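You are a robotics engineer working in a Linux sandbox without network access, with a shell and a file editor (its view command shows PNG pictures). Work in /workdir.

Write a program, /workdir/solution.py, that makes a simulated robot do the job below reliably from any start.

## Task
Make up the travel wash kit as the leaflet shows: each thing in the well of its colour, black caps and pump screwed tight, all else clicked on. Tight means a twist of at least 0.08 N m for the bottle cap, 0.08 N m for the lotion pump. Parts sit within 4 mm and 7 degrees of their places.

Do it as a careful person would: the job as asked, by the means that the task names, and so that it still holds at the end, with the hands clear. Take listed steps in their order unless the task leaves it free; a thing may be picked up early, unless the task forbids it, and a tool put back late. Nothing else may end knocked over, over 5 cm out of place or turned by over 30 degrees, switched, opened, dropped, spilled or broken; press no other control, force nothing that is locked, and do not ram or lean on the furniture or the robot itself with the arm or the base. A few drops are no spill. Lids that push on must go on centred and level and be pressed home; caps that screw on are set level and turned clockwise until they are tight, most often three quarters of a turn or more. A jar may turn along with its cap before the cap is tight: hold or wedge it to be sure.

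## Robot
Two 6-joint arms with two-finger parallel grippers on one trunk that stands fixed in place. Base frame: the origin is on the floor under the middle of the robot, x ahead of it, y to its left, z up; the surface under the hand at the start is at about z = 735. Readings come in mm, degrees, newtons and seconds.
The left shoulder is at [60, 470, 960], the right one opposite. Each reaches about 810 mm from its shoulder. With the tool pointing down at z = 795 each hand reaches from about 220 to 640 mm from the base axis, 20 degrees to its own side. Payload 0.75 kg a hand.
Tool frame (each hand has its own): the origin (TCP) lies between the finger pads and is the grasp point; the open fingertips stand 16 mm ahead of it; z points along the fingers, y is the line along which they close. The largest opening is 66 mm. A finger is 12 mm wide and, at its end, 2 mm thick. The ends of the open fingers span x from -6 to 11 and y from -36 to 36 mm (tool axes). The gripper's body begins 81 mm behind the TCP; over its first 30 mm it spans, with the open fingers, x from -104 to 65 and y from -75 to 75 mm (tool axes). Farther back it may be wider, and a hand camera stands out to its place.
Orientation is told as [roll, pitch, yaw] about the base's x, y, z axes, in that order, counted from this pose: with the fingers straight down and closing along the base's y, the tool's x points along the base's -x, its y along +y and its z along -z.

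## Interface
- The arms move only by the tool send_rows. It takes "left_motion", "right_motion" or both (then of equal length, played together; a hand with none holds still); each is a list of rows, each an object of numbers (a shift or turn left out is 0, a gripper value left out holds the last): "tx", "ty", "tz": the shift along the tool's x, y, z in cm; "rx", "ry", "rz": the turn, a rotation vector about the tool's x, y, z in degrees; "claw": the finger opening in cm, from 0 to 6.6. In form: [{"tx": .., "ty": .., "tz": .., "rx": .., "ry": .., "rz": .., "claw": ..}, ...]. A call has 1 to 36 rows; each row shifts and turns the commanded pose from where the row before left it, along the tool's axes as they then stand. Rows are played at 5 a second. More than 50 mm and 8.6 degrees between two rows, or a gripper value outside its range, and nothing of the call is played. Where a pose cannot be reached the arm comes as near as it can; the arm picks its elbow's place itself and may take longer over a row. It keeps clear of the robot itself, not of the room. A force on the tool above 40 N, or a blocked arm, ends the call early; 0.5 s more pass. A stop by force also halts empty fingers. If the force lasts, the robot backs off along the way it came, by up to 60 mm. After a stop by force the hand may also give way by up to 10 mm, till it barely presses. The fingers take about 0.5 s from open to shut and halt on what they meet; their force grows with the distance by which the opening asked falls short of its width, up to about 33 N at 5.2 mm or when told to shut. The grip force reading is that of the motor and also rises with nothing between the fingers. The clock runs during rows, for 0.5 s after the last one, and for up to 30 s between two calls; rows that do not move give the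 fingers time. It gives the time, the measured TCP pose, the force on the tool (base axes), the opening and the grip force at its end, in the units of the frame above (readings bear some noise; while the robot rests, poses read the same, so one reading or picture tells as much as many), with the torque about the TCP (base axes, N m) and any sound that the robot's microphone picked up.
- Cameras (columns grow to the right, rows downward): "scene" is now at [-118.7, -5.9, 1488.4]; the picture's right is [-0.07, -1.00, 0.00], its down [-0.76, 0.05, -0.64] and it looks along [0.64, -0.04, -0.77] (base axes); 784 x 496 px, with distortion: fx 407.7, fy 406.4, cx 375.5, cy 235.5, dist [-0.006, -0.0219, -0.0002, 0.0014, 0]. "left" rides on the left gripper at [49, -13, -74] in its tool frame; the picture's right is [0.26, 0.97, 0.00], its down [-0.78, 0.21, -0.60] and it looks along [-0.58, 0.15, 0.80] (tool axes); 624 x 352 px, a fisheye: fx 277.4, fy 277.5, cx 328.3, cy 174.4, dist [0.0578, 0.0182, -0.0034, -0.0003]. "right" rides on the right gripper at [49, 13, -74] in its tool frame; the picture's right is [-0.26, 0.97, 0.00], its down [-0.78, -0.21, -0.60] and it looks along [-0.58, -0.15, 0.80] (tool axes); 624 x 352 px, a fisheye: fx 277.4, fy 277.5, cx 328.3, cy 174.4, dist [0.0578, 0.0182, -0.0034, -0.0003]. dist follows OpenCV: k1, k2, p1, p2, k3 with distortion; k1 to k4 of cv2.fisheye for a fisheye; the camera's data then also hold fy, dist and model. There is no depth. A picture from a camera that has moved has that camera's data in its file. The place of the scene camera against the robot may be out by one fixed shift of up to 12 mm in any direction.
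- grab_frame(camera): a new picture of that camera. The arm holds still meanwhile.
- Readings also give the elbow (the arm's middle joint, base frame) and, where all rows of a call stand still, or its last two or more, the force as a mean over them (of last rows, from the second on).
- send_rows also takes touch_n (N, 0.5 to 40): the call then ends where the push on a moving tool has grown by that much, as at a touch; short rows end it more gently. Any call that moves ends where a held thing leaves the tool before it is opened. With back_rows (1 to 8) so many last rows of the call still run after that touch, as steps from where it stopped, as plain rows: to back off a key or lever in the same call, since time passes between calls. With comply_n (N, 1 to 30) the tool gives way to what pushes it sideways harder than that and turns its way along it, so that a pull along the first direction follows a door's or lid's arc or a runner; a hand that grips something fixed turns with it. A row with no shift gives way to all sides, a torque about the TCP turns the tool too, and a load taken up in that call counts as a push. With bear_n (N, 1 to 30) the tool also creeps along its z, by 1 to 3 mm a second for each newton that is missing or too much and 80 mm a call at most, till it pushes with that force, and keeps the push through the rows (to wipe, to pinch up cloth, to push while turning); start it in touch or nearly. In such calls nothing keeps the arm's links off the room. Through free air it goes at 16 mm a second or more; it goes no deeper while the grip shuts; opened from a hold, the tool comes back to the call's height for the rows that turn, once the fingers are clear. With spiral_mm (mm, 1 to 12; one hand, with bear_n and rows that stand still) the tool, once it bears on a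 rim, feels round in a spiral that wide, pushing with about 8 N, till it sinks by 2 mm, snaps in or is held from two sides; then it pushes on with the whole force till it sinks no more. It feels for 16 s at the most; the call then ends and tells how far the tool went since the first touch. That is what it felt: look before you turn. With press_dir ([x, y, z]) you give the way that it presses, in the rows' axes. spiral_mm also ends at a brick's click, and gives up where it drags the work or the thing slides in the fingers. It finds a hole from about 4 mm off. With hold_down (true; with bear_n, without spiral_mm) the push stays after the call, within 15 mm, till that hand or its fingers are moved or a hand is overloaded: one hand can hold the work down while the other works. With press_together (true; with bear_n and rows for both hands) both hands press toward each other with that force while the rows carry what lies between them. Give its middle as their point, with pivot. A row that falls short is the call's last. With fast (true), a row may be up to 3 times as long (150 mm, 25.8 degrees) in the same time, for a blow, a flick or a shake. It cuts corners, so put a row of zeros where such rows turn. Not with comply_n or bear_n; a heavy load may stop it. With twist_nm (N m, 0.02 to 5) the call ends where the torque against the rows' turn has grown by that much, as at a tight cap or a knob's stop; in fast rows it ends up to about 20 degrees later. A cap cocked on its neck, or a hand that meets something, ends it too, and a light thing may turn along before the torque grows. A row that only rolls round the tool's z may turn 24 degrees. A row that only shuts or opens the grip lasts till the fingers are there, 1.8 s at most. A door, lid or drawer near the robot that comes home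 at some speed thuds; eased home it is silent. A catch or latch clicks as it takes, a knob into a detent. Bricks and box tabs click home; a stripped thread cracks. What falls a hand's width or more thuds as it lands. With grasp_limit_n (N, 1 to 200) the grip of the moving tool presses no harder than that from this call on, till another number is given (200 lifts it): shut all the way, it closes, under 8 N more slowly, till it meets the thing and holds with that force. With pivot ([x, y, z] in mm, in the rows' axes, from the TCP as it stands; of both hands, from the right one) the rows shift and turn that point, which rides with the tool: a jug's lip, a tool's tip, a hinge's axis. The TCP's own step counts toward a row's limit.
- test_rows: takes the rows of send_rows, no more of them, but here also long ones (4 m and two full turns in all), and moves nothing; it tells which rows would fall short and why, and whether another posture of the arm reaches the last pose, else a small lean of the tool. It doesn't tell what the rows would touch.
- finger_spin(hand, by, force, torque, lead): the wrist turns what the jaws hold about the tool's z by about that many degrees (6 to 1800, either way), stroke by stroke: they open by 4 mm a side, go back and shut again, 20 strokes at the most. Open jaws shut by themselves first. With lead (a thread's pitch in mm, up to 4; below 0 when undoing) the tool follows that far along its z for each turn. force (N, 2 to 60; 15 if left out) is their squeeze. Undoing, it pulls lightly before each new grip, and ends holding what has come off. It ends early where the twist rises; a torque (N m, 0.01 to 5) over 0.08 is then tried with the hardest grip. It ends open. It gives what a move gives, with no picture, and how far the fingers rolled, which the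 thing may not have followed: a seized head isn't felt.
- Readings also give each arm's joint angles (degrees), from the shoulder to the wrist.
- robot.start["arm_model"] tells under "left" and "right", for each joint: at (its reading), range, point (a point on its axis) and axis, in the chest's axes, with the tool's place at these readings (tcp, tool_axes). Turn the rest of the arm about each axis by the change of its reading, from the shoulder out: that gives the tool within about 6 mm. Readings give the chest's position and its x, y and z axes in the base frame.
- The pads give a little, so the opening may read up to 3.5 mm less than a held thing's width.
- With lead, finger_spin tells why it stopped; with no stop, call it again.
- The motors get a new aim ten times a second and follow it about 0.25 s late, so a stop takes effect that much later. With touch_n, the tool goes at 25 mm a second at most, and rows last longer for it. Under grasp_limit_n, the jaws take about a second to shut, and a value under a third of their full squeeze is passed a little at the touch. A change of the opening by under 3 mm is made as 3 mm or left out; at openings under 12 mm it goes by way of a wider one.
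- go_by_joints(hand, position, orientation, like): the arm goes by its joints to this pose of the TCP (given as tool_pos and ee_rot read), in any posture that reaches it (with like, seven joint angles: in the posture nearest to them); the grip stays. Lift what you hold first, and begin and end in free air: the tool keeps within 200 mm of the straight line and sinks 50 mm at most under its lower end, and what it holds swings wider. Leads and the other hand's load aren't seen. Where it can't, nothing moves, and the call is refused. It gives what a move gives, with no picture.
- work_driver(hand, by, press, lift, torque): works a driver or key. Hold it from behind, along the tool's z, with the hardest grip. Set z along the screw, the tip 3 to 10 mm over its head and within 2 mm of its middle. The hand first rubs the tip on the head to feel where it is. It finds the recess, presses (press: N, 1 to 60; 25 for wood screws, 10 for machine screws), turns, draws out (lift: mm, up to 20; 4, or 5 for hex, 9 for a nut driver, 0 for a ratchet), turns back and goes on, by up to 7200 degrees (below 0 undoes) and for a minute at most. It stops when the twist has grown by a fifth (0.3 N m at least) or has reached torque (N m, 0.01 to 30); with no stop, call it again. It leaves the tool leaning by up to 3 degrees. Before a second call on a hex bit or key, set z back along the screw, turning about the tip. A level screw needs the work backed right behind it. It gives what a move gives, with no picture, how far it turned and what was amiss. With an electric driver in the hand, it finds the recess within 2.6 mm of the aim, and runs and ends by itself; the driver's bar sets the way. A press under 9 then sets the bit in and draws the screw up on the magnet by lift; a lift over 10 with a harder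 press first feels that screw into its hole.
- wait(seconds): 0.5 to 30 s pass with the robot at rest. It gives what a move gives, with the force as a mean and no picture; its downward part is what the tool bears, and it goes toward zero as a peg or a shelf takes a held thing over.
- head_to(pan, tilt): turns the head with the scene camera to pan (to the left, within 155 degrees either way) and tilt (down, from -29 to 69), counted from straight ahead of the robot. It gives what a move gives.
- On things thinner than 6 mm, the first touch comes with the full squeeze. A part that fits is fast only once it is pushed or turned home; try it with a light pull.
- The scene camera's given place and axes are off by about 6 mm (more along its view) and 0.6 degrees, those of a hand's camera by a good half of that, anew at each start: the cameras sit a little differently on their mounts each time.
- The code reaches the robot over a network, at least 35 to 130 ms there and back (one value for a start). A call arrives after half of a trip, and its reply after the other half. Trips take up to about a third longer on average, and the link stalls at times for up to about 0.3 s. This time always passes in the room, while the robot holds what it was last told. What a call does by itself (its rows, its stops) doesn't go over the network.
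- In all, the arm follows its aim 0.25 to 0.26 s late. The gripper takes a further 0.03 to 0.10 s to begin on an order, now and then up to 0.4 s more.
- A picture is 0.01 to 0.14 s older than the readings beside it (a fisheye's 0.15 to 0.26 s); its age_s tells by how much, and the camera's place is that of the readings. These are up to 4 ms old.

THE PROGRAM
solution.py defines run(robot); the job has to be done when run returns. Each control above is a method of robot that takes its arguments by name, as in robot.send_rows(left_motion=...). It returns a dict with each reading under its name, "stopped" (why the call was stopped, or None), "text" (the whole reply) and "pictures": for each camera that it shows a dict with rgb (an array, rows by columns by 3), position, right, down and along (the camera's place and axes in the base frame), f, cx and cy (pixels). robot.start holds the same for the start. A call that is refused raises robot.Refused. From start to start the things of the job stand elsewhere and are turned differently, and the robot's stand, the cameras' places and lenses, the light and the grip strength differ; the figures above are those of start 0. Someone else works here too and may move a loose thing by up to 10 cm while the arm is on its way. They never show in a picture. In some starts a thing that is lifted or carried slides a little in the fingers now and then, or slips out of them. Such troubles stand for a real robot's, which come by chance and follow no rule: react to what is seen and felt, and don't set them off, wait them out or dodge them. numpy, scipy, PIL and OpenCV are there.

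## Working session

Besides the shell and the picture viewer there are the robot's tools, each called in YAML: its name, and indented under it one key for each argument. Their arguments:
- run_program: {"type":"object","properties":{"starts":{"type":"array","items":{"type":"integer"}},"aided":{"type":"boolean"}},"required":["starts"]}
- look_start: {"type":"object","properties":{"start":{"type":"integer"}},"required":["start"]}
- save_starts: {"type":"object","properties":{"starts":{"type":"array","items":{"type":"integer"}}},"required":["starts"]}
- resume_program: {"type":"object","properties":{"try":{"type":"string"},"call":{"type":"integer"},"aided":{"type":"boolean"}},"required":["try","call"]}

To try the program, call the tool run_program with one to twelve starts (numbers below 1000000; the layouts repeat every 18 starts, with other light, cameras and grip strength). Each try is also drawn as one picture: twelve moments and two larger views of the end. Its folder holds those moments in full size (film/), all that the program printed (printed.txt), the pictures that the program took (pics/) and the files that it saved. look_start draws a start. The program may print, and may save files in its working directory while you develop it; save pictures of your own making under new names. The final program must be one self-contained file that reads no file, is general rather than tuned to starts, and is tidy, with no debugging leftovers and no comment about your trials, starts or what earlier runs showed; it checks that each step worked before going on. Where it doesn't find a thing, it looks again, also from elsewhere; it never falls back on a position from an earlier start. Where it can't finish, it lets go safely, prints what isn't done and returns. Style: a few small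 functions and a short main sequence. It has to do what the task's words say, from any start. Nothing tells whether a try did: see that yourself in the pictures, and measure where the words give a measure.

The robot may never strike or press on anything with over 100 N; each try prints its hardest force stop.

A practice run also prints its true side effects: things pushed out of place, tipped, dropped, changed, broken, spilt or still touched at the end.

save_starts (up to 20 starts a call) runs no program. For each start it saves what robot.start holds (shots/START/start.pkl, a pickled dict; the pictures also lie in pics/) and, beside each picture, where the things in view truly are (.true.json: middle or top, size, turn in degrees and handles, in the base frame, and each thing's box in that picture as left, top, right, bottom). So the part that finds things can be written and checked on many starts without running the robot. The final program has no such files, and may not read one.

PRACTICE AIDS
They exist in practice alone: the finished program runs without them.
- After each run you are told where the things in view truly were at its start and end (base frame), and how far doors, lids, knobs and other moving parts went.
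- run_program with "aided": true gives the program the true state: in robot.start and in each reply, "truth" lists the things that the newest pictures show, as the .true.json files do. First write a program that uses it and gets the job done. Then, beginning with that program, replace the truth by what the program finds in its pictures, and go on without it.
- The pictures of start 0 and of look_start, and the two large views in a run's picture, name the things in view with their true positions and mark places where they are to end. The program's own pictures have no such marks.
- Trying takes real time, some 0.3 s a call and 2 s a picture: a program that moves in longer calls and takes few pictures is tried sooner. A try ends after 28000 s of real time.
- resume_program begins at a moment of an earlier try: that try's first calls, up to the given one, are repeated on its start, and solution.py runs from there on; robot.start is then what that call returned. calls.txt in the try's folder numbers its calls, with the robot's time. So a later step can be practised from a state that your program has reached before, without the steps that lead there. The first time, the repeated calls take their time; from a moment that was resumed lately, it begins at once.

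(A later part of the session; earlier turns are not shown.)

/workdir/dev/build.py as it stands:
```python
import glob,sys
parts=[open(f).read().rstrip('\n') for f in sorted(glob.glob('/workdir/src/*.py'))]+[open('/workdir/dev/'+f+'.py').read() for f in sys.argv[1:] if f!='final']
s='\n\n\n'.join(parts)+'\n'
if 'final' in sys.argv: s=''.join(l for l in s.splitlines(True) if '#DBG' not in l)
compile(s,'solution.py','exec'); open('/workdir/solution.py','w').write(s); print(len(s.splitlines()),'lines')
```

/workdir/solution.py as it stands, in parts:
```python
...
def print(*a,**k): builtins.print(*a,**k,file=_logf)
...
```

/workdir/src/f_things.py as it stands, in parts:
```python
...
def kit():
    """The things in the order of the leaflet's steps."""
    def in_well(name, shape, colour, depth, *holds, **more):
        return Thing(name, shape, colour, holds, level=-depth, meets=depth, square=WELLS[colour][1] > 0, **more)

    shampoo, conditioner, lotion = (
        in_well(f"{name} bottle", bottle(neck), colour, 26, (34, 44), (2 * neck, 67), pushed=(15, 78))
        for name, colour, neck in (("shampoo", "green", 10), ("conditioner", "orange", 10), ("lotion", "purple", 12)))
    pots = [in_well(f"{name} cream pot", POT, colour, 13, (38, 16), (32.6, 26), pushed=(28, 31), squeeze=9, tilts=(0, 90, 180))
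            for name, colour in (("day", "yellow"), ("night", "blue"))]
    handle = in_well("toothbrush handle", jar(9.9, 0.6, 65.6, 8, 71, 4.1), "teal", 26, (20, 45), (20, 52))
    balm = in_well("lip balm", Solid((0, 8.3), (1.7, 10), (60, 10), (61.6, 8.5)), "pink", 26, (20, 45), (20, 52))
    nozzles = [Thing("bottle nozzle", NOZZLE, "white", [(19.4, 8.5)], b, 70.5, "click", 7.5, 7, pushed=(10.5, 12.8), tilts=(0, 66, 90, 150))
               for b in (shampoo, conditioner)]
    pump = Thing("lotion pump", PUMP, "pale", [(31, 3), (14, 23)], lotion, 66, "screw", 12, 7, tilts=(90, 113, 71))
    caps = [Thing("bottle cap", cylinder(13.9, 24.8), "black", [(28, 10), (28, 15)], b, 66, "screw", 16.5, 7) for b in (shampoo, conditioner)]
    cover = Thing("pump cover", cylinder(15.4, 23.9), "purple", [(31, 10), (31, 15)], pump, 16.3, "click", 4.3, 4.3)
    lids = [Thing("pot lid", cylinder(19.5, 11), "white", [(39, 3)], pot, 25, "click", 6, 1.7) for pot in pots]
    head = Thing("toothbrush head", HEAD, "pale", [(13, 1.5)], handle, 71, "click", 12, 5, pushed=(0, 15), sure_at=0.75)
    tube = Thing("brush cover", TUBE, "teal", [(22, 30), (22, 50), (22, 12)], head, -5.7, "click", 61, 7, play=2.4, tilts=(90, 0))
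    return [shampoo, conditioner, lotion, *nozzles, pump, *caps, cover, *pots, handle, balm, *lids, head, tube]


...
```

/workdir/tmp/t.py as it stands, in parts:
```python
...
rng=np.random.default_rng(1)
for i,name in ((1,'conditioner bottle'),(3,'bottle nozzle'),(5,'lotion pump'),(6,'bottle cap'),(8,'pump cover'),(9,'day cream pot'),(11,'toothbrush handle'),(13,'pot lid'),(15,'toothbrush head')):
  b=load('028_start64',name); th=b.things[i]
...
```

```bash
cat /tmp/bash_jobs.1000/c26cf611e09e/stdout /tmp/bash_jobs.1000/c26cf611e09e/stderr | sed 's/plan //g; s/toothbrush //g; s/conditioner //g; s/bottle nozzle/noz/g; s/day cream //g'
```

```text
90 [ 332. -282.  752.]  bottle 14.3 right 54 True(23s)
90 [ 712. -258.  752.]FAIL no grip reaches both it and its place(1s)
66 [324. 126. 744.]  noz 5.6 left 42 True(1s)
66 [ 712. -258.  744.]FAIL no grip reaches both it and its place(1s)
90 [ 328. -202.  745.]  noz 13.0 right 78 True(5s)
90 [ 328. -202.  745.]  noz 9.5 right 54 True(2s)
150 [504. 346. 744.]  noz 22.6 left 126 False   noz 8.0 left 72 True(38s)
150 [ 328. -202.  744.]  noz 19.2 right 138 False   noz 9.4 right 60 True(42s)
113 [ 332. -282.  757.]  lotion pump 8.3 right 66 True(0s)
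113 [320. -34. 757.]  lotion pump 9.8 right 108 False   lotion pump 5.4 right 72 True(18s)
71 [520. 306. 750.]  lotion pump 5.9 left 54 True(0s)
71 [ 332. -282.  750.]  lotion pump 3.6 right 36 True(0s)
90 [ 328. -202.  749.]  bottle cap 7.3 right 60 True(0s)
90 [440. 298. 749.]  bottle cap 5.6 left 42 True(0s)
180 [320. -34. 747.]  bottle cap 15.2 left 138 False   bottle cap 5.1 left 72 True(55s)
180 [ 328. -202.  747.]  bottle cap 16.6 right 138 False   bottle cap 6.8 right 60 True(53s)
90 [ 332. -194.  750.]  pump cover 4.2 right 72 True(1s)
90 [324. -22. 750.]  pump cover 4.8 right 78 True(1s)
180 [380. 194. 747.]  pump cover 15.0 left 132 False   pump cover 4.9 left 54 True(59s)
180 [380. 194. 747.]  pump cover 15.0 left 132 False   pump cover 4.9 left 54 True(59s)
90 [368.  78. 754.]  pot 10.6 right 66 True(3s)
90 [368.  78. 754.]  pot 6.8 left 60 True(1s)
180 [368.  -2. 750.]  pot 14.8 left 132 False   pot 6.3 left 60 True(48s)
180 [ 460. -174.  750.]  pot 15.2 right 132 False   pot 7.4 right 48 True(53s)
90 [368.  78. 745.]  handle 11.0 left 72 True(5s)
90 [368. 158. 745.]  handle 7.3 left 42 True(1s)
90 [ 340. -226.  754.]  pot lid 8.5 right 54 True(1s)
90 [ 340. -226.  754.]  pot lid 6.0 right 42 True(1s)
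180 [368.  -2. 740.]  pot lid 16.7 left 132 False   pot lid 4.5 left 60 True(47s)
180 [ 400. -170.  740.]  pot lid 16.5 right 132 False   pot lid 5.1 left 54 True(44s)
90 [320. 142. 741.]  head 12.1 left 42 True(5s)
90 [368.  78. 741.]  head 22.1 left 78 True(5s)
```

```bash
cd /workdir && python3 dev/build.py x0 x14 && python3 -m pyflakes solution.py 2>/dev/null | head; python3 - <<'E'
import ast,builtins
src=open('/workdir/solution.py').read(); tree=ast.parse(src)
names={n.id for n in ast.walk(tree) if isinstance(n,ast.Name) and isinstance(n.ctx,ast.Load)}
defs={n.id for n in ast.walk(tree) if isinstance(n,ast.Name) and not isinstance(n.ctx,ast.Load)}|{n.name for n in ast.walk(tree) if isinstance(n,(ast.FunctionDef,ast.ClassDef,ast.ExceptHandler))}|{a.arg for a in ast.walk(tree) if isinstance(a,ast.arg)}|{(a.asname or a.name) for a in ast.walk(tree) if isinstance(a,ast.alias)}
print(names-defs-set(dir(builtins)))
E
```

```text
2112 lines
set()
```

run_program:
  starts: [68,69,70,71,72,73]
  aided: true

```text
start 68: the program ran to its end; ended at 2537 s after 1393 calls; force stops 0; side effects: none; picture: runs/029_start68/film.png
truly, at the start (base frame, mm): wash kit caddy middle [445.0, -53.0, 751.0], turned -89.0 degrees; shampoo bottle middle [428.0, 191.0, 774.0], turned 148.0 degrees; conditioner bottle middle [498.0, 295.0, 774.0], turned -115.0 degrees; lotion bottle middle [650.0, 274.0, 774.0], turned -96.0 degrees; day cream pot middle [368.0, -237.0, 750.0], turned 119.0 degrees; night cream pot middle [582.0, 279.0, 750.0], turned -25.0 degrees; toothbrush handle middle [331.0, 83.0, 770.0], turned 114.0 degrees; lip balm middle [300.0, -187.0, 766.0], turned 95.0 degrees; bottle nozzle middle [271.0, 326.0, 743.0], turned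 -127.0 degrees; bottle cap middle [263.0, 167.0, 747.0], turned -36.0 degrees; bottle nozzle middle [321.0, -18.0, 743.0], turned -150.0 degrees; bottle cap middle [296.0, -95.0, 747.0], turned 148.0 degrees; pot lid middle [434.0, 120.0, 740.0], turned -92.0 degrees; pot lid middle [362.0, 290.0, 740.0], turned -156.0 degrees; lotion pump middle [545.0, -344.0, 750.0], turned -94.0 degrees; pump cover middle [306.0, -283.0, 747.0], turned 95.0 degrees
truly, at the end (base frame, mm): wash kit caddy middle [447.0, -55.0, 751.0], turned -91.0 degrees; shampoo bottle middle [482.0, 10.0, 780.0], turned 89.0 degrees; conditioner bottle middle [482.0, -56.0, 780.0], turned -91.0 degrees; lotion bottle middle [481.0, -121.0, 780.0], turned 89.0 degrees; day cream pot middle [419.0, 24.0, 770.0], turned 90.0 degrees; night cream pot middle [419.0, -31.0, 770.0], turned -31.0 degrees; toothbrush handle middle [417.0, -87.0, 776.0], turned 96.0 degrees; lip balm middle [416.0, -136.0, 772.0], turned 88.0 degrees; bottle cap middle [482.0, -56.0, 827.0], turned 127.0 degrees; bottle nozzle middle [271.0, -95.0, 744.0], turned -55.0 degrees; bottle cap middle [482.0, 10.0, 827.0], turned 131.0 degrees; pot lid middle [419.0, -31.0, 785.0], turned -92.0 degrees; pot lid middle [419.0, 24.0, 785.0], turned 148.0 degrees; lotion pump middle [538.0, -445.0, 757.0], turned -98.0 degrees; pump cover middle [306.0, -283.0, 747.0], turned 95.0 degrees; toothbrush head middle [417.0, -87.0, 834.0], turned -102.0 degrees

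start 69: the program ran to its end; ended at 4068 s after 2360 calls; force stops 0; side effects: kit cap1 on the floor; picture: runs/029_start69/film.png
truly, at the start (base frame, mm): wash kit caddy middle [560.0, -86.0, 751.0], turned -90.0 degrees; shampoo bottle middle [485.0, 109.0, 774.0], turned -68.0 degrees; conditioner bottle middle [399.0, 91.0, 774.0], turned 32.0 degrees; lotion bottle middle [536.0, 203.0, 774.0], turned -173.0 degrees; day cream pot middle [366.0, 237.0, 750.0], turned -144.0 degrees; night cream pot middle [614.0, 223.0, 750.0], turned -149.0 degrees; toothbrush handle middle [404.0, -159.0, 770.0], turned 1.0 degrees; lip balm middle [686.0, -317.0, 766.0], turned 94.0 degrees; bottle nozzle middle [473.0, 295.0, 743.0], turned 151.0 degrees; bottle cap middle [422.0, -106.0, 747.0], turned 135.0 degrees; bottle nozzle middle [457.0, 161.0, 743.0], turned 22.0 degrees; bottle cap middle [428.0, 15.0, 747.0], turned 123.0 degrees; pot lid middle [557.0, 97.0, 740.0], turned -138.0 degrees; pot lid middle [456.0, 227.0, 740.0], turned -133.0 degrees; lotion pump middle [423.0, -277.0, 750.0], turned 122.0 degrees; pump cover middle [502.0, -274.0, 747.0], turned -167.0 degrees
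truly, at the end (base frame, mm): wash kit caddy middle [561.0, -86.0, 751.0], turned -90.0 degrees; shampoo bottle middle [595.0, -20.0, 780.0], turned -90.0 degrees; conditioner bottle middle [594.0, -87.0, 780.0], turned 90.0 degrees; lotion bottle middle [595.0, -152.0, 780.0], turned 90.0 degrees; day cream pot middle [532.0, -7.0, 770.0], turned -60.0 degrees; night cream pot middle [532.0, -63.0, 770.0], turned 169.0 degrees; toothbrush handle middle [531.0, -119.0, 776.0], turned -18.0 degrees; lip balm middle [532.0, -168.0, 772.0], turned 101.0 degrees; bottle nozzle middle [594.0, -20.0, 820.0], turned 133.0 degrees; bottle cap middle [594.0, -87.0, 827.0], turned -162.0 degrees; pot lid middle [532.0, -63.0, 785.0], turned 155.0 degrees; pot lid middle [532.0, -7.0, 785.0], turned -34.0 degrees; lotion pump middle [595.0, -152.0, 810.0], turned -125.0 degrees; pump cover middle [402.0, -307.0, 747.0], turned 27.0 degrees; toothbrush head middle [531.0, -118.0, 834.0], turned -99.0 degrees; toothbrush cover middle [531.0, -119.0, 839.0], turned 166.0 degrees

start 70: the program ran to its end; ended at 2414 s after 1404 calls; force stops 0; side effects: none; picture: runs/029_start70/film.png
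truly, at the start (base frame, mm): wash kit caddy middle [495.0, -5.0, 751.0], turned -90.0 degrees; shampoo bottle middle [306.0, 139.0, 774.0], turned 82.0 degrees; conditioner bottle middle [454.0, 307.0, 774.0], turned 58.0 degrees; lotion bottle middle [351.0, 358.0, 774.0], turned -138.0 degrees; day cream pot middle [334.0, -238.0, 750.0], turned -77.0 degrees; night cream pot middle [370.0, 265.0, 750.0], turned 138.0 degrees; toothbrush handle middle [452.0, -277.0, 770.0], turned 166.0 degrees; lip balm middle [354.0, 101.0, 766.0], turned 51.0 degrees; bottle nozzle middle [641.0, 218.0, 743.0], turned -163.0 degrees; bottle cap middle [296.0, 36.0, 747.0], turned -63.0 degrees; bottle nozzle middle [570.0, 367.0, 743.0], turned -88.0 degrees; bottle cap middle [539.0, 216.0, 747.0], turned 119.0 degrees; pot lid middle [463.0, 215.0, 740.0], turned 82.0 degrees; pot lid middle [382.0, 17.0, 740.0], turned -5.0 degrees; lotion pump middle [462.0, -180.0, 750.0], turned 160.0 degrees; pump cover middle [403.0, -247.0, 747.0], turned 22.0 degrees
truly, at the end (base frame, mm): wash kit caddy middle [496.0, -4.0, 751.0], turned -90.0 degrees; shampoo bottle middle [530.0, 61.0, 780.0], turned 90.0 degrees; conditioner bottle middle [530.0, -4.0, 780.0], turned 90.0 degrees; lotion bottle middle [529.0, -70.0, 780.0], turned 90.0 degrees; day cream pot middle [467.0, 75.0, 770.0], turned -96.0 degrees; night cream pot middle [467.0, 19.0, 770.0], turned -129.0 degrees; toothbrush handle middle [467.0, -36.0, 776.0], turned 147.0 degrees; lip balm middle [467.0, -86.0, 772.0], turned 112.0 degrees; bottle cap middle [530.0, -4.0, 827.0], turned -121.0 degrees; bottle cap middle [530.0, 61.0, 827.0], turned 102.0 degrees; pot lid middle [467.0, 75.0, 785.0],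 turned 56.0 degrees; pot lid middle [467.0, 19.0, 785.0], turned 3.0 degrees; lotion pump middle [529.0, -70.0, 810.0], turned -1.0 degrees; pump cover middle [529.0, -70.0, 843.0], turned 66.0 degrees; toothbrush head middle [516.0, -230.0, 793.0], turned -163.0 degrees; toothbrush cover middle [346.0, -83.0, 746.0], turned -151.0 degrees

start 71: the program ran to its end; ended at 1896 s after 1047 calls; force stops 0; side effects: none; picture: runs/029_start71/film.png
truly, at the start (base frame, mm): wash kit caddy middle [495.0, -17.0, 751.0], turned -93.0 degrees; shampoo bottle middle [324.0, 194.0, 774.0], turned -139.0 degrees; conditioner bottle middle [489.0, 216.0, 774.0], turned -96.0 degrees; lotion bottle middle [607.0, 406.0, 774.0], turned 111.0 degrees; day cream pot middle [350.0, -85.0, 750.0], turned -180.0 degrees; night cream pot middle [370.0, 133.0, 750.0], turned 91.0 degrees; toothbrush handle middle [325.0, -134.0, 770.0], turned -70.0 degrees; lip balm middle [471.0, 144.0, 766.0], turned 92.0 degrees; bottle nozzle middle [316.0, 22.0, 743.0], turned -77.0 degrees; bottle cap middle [443.0, 294.0, 747.0], turned -130.0 degrees; bottle nozzle middle [368.0, 249.0, 743.0], turned 68.0 degrees; bottle cap middle [589.0, 291.0, 747.0], turned 135.0 degrees; pot lid middle [425.0, 362.0, 740.0], turned -60.0 degrees; pot lid middle [578.0, 224.0, 740.0], turned -121.0 degrees; lotion pump middle [379.0, 11.0, 750.0], turned 69.0 degrees; pump cover middle [304.0, -22.0, 747.0], turned -2.0 degrees
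truly, at the end (base frame, mm): wash kit caddy middle [496.0, -18.0, 751.0], turned -92.0 degrees; shampoo bottle middle [533.0, 46.0, 780.0], turned -92.0 degrees; conditioner bottle middle [530.0, -20.0, 780.0], turned -93.0 degrees; lotion bottle middle [645.0, 448.0, 752.0], turned 176.0 degrees; day cream pot middle [471.0, 63.0, 770.0], turned -135.0 degrees; night cream pot middle [468.0, 7.0, 770.0], turned -176.0 degrees; toothbrush handle middle [465.0, -49.0, 777.0], turned -80.0 degrees; lip balm middle [463.0, -98.0, 772.0], turned -43.0 degrees; bottle cap middle [533.0, 46.0, 827.0], turned 175.0 degrees; bottle cap middle [530.0, -20.0, 827.0], turned 109.0 degrees; pot lid middle [468.0, 7.0, 785.0], turned -136.0 degrees; pot lid middle [471.0, 63.0, 785.0], turned -158.0 degrees; lotion pump middle [379.0, 11.0, 750.0], turned 69.0 degrees; pump cover middle [291.0, -89.0, 747.0], turned -3.0 degrees; toothbrush head middle [506.0, -126.0, 771.0], turned 88.0 degrees; toothbrush cover middle [382.0, -187.0, 746.0], turned -117.0 degrees

start 72: the program ran to its end; ended at 2901 s after 1652 calls; force stops 0; side effects: none; picture: runs/029_start72/film.png
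truly, at the start (base frame, mm): wash kit caddy middle [459.0, -71.0, 751.0], turned -89.0 degrees; shampoo bottle middle [376.0, 338.0, 774.0], turned 157.0 degrees; conditioner bottle middle [396.0, 172.0, 774.0], turned -65.0 degrees; lotion bottle middle [341.0, -44.0, 774.0], turned -143.0 degrees; day cream pot middle [336.0, -131.0, 750.0], turned 9.0 degrees; night cream pot middle [274.0, -157.0, 750.0], turned 88.0 degrees; toothbrush handle middle [251.0, -304.0, 770.0], turned -58.0 degrees; lip balm middle [265.0, -1.0, 766.0], turned 93.0 degrees; bottle nozzle middle [348.0, 114.0, 743.0], turned -118.0 degrees; bottle cap middle [531.0, 309.0, 747.0], turned 20.0 degrees; bottle nozzle middle [411.0, 96.0, 743.0], turned 122.0 degrees; bottle cap middle [335.0, 167.0, 747.0], turned -128.0 degrees; pot lid middle [296.0, 273.0, 740.0], turned 49.0 degrees; pot lid middle [575.0, 207.0, 740.0], turned 82.0 degrees; lotion pump middle [298.0, -332.0, 750.0], turned -87.0 degrees; pump cover middle [404.0, -314.0, 747.0], turned -77.0 degrees
truly, at the end (base frame, mm):

start 73: the program ran to its end; ended at 3396 s after 1935 calls; force stops 0; side effects: none; picture: runs/029_start73/film.png
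truly, at the start (base frame, mm): wash kit caddy middle [511.0, -44.0, 751.0], turned -90.0 degrees; shampoo bottle middle [504.0, 317.0, 774.0], turned 142.0 degrees; conditioner bottle middle [349.0, 48.0, 774.0], turned -59.0 degrees; lotion bottle middle [363.0, 168.0, 774.0], turned -29.0 degrees; day cream pot middle [402.0, -312.0, 750.0], turned -11.0 degrees; night cream pot middle [484.0, 119.0, 750.0], turned 162.0 degrees; toothbrush handle middle [413.0, -99.0, 770.0], turned -157.0 degrees; lip balm middle [334.0, -184.0, 766.0], turned 27.0 degrees; bottle nozzle middle [454.0, 276.0, 743.0], turned 176.0 degrees; bottle cap middle [515.0, 207.0, 747.0], turned 149.0 degrees; bottle nozzle middle [603.0, 334.0, 743.0], turned 97.0 degrees; bottle cap middle [456.0, 191.0, 747.0], turned 60.0 degrees; pot lid middle [433.0, 334.0, 740.0], turned 174.0 degrees; pot lid middle [362.0, 307.0, 740.0], turned 32.0 degrees; lotion pump middle [509.0, -219.0, 750.0], turned -143.0 degrees; pump cover middle [343.0, -109.0, 747.0], turned 18.0 degrees
truly, at the end (base frame, mm):
```

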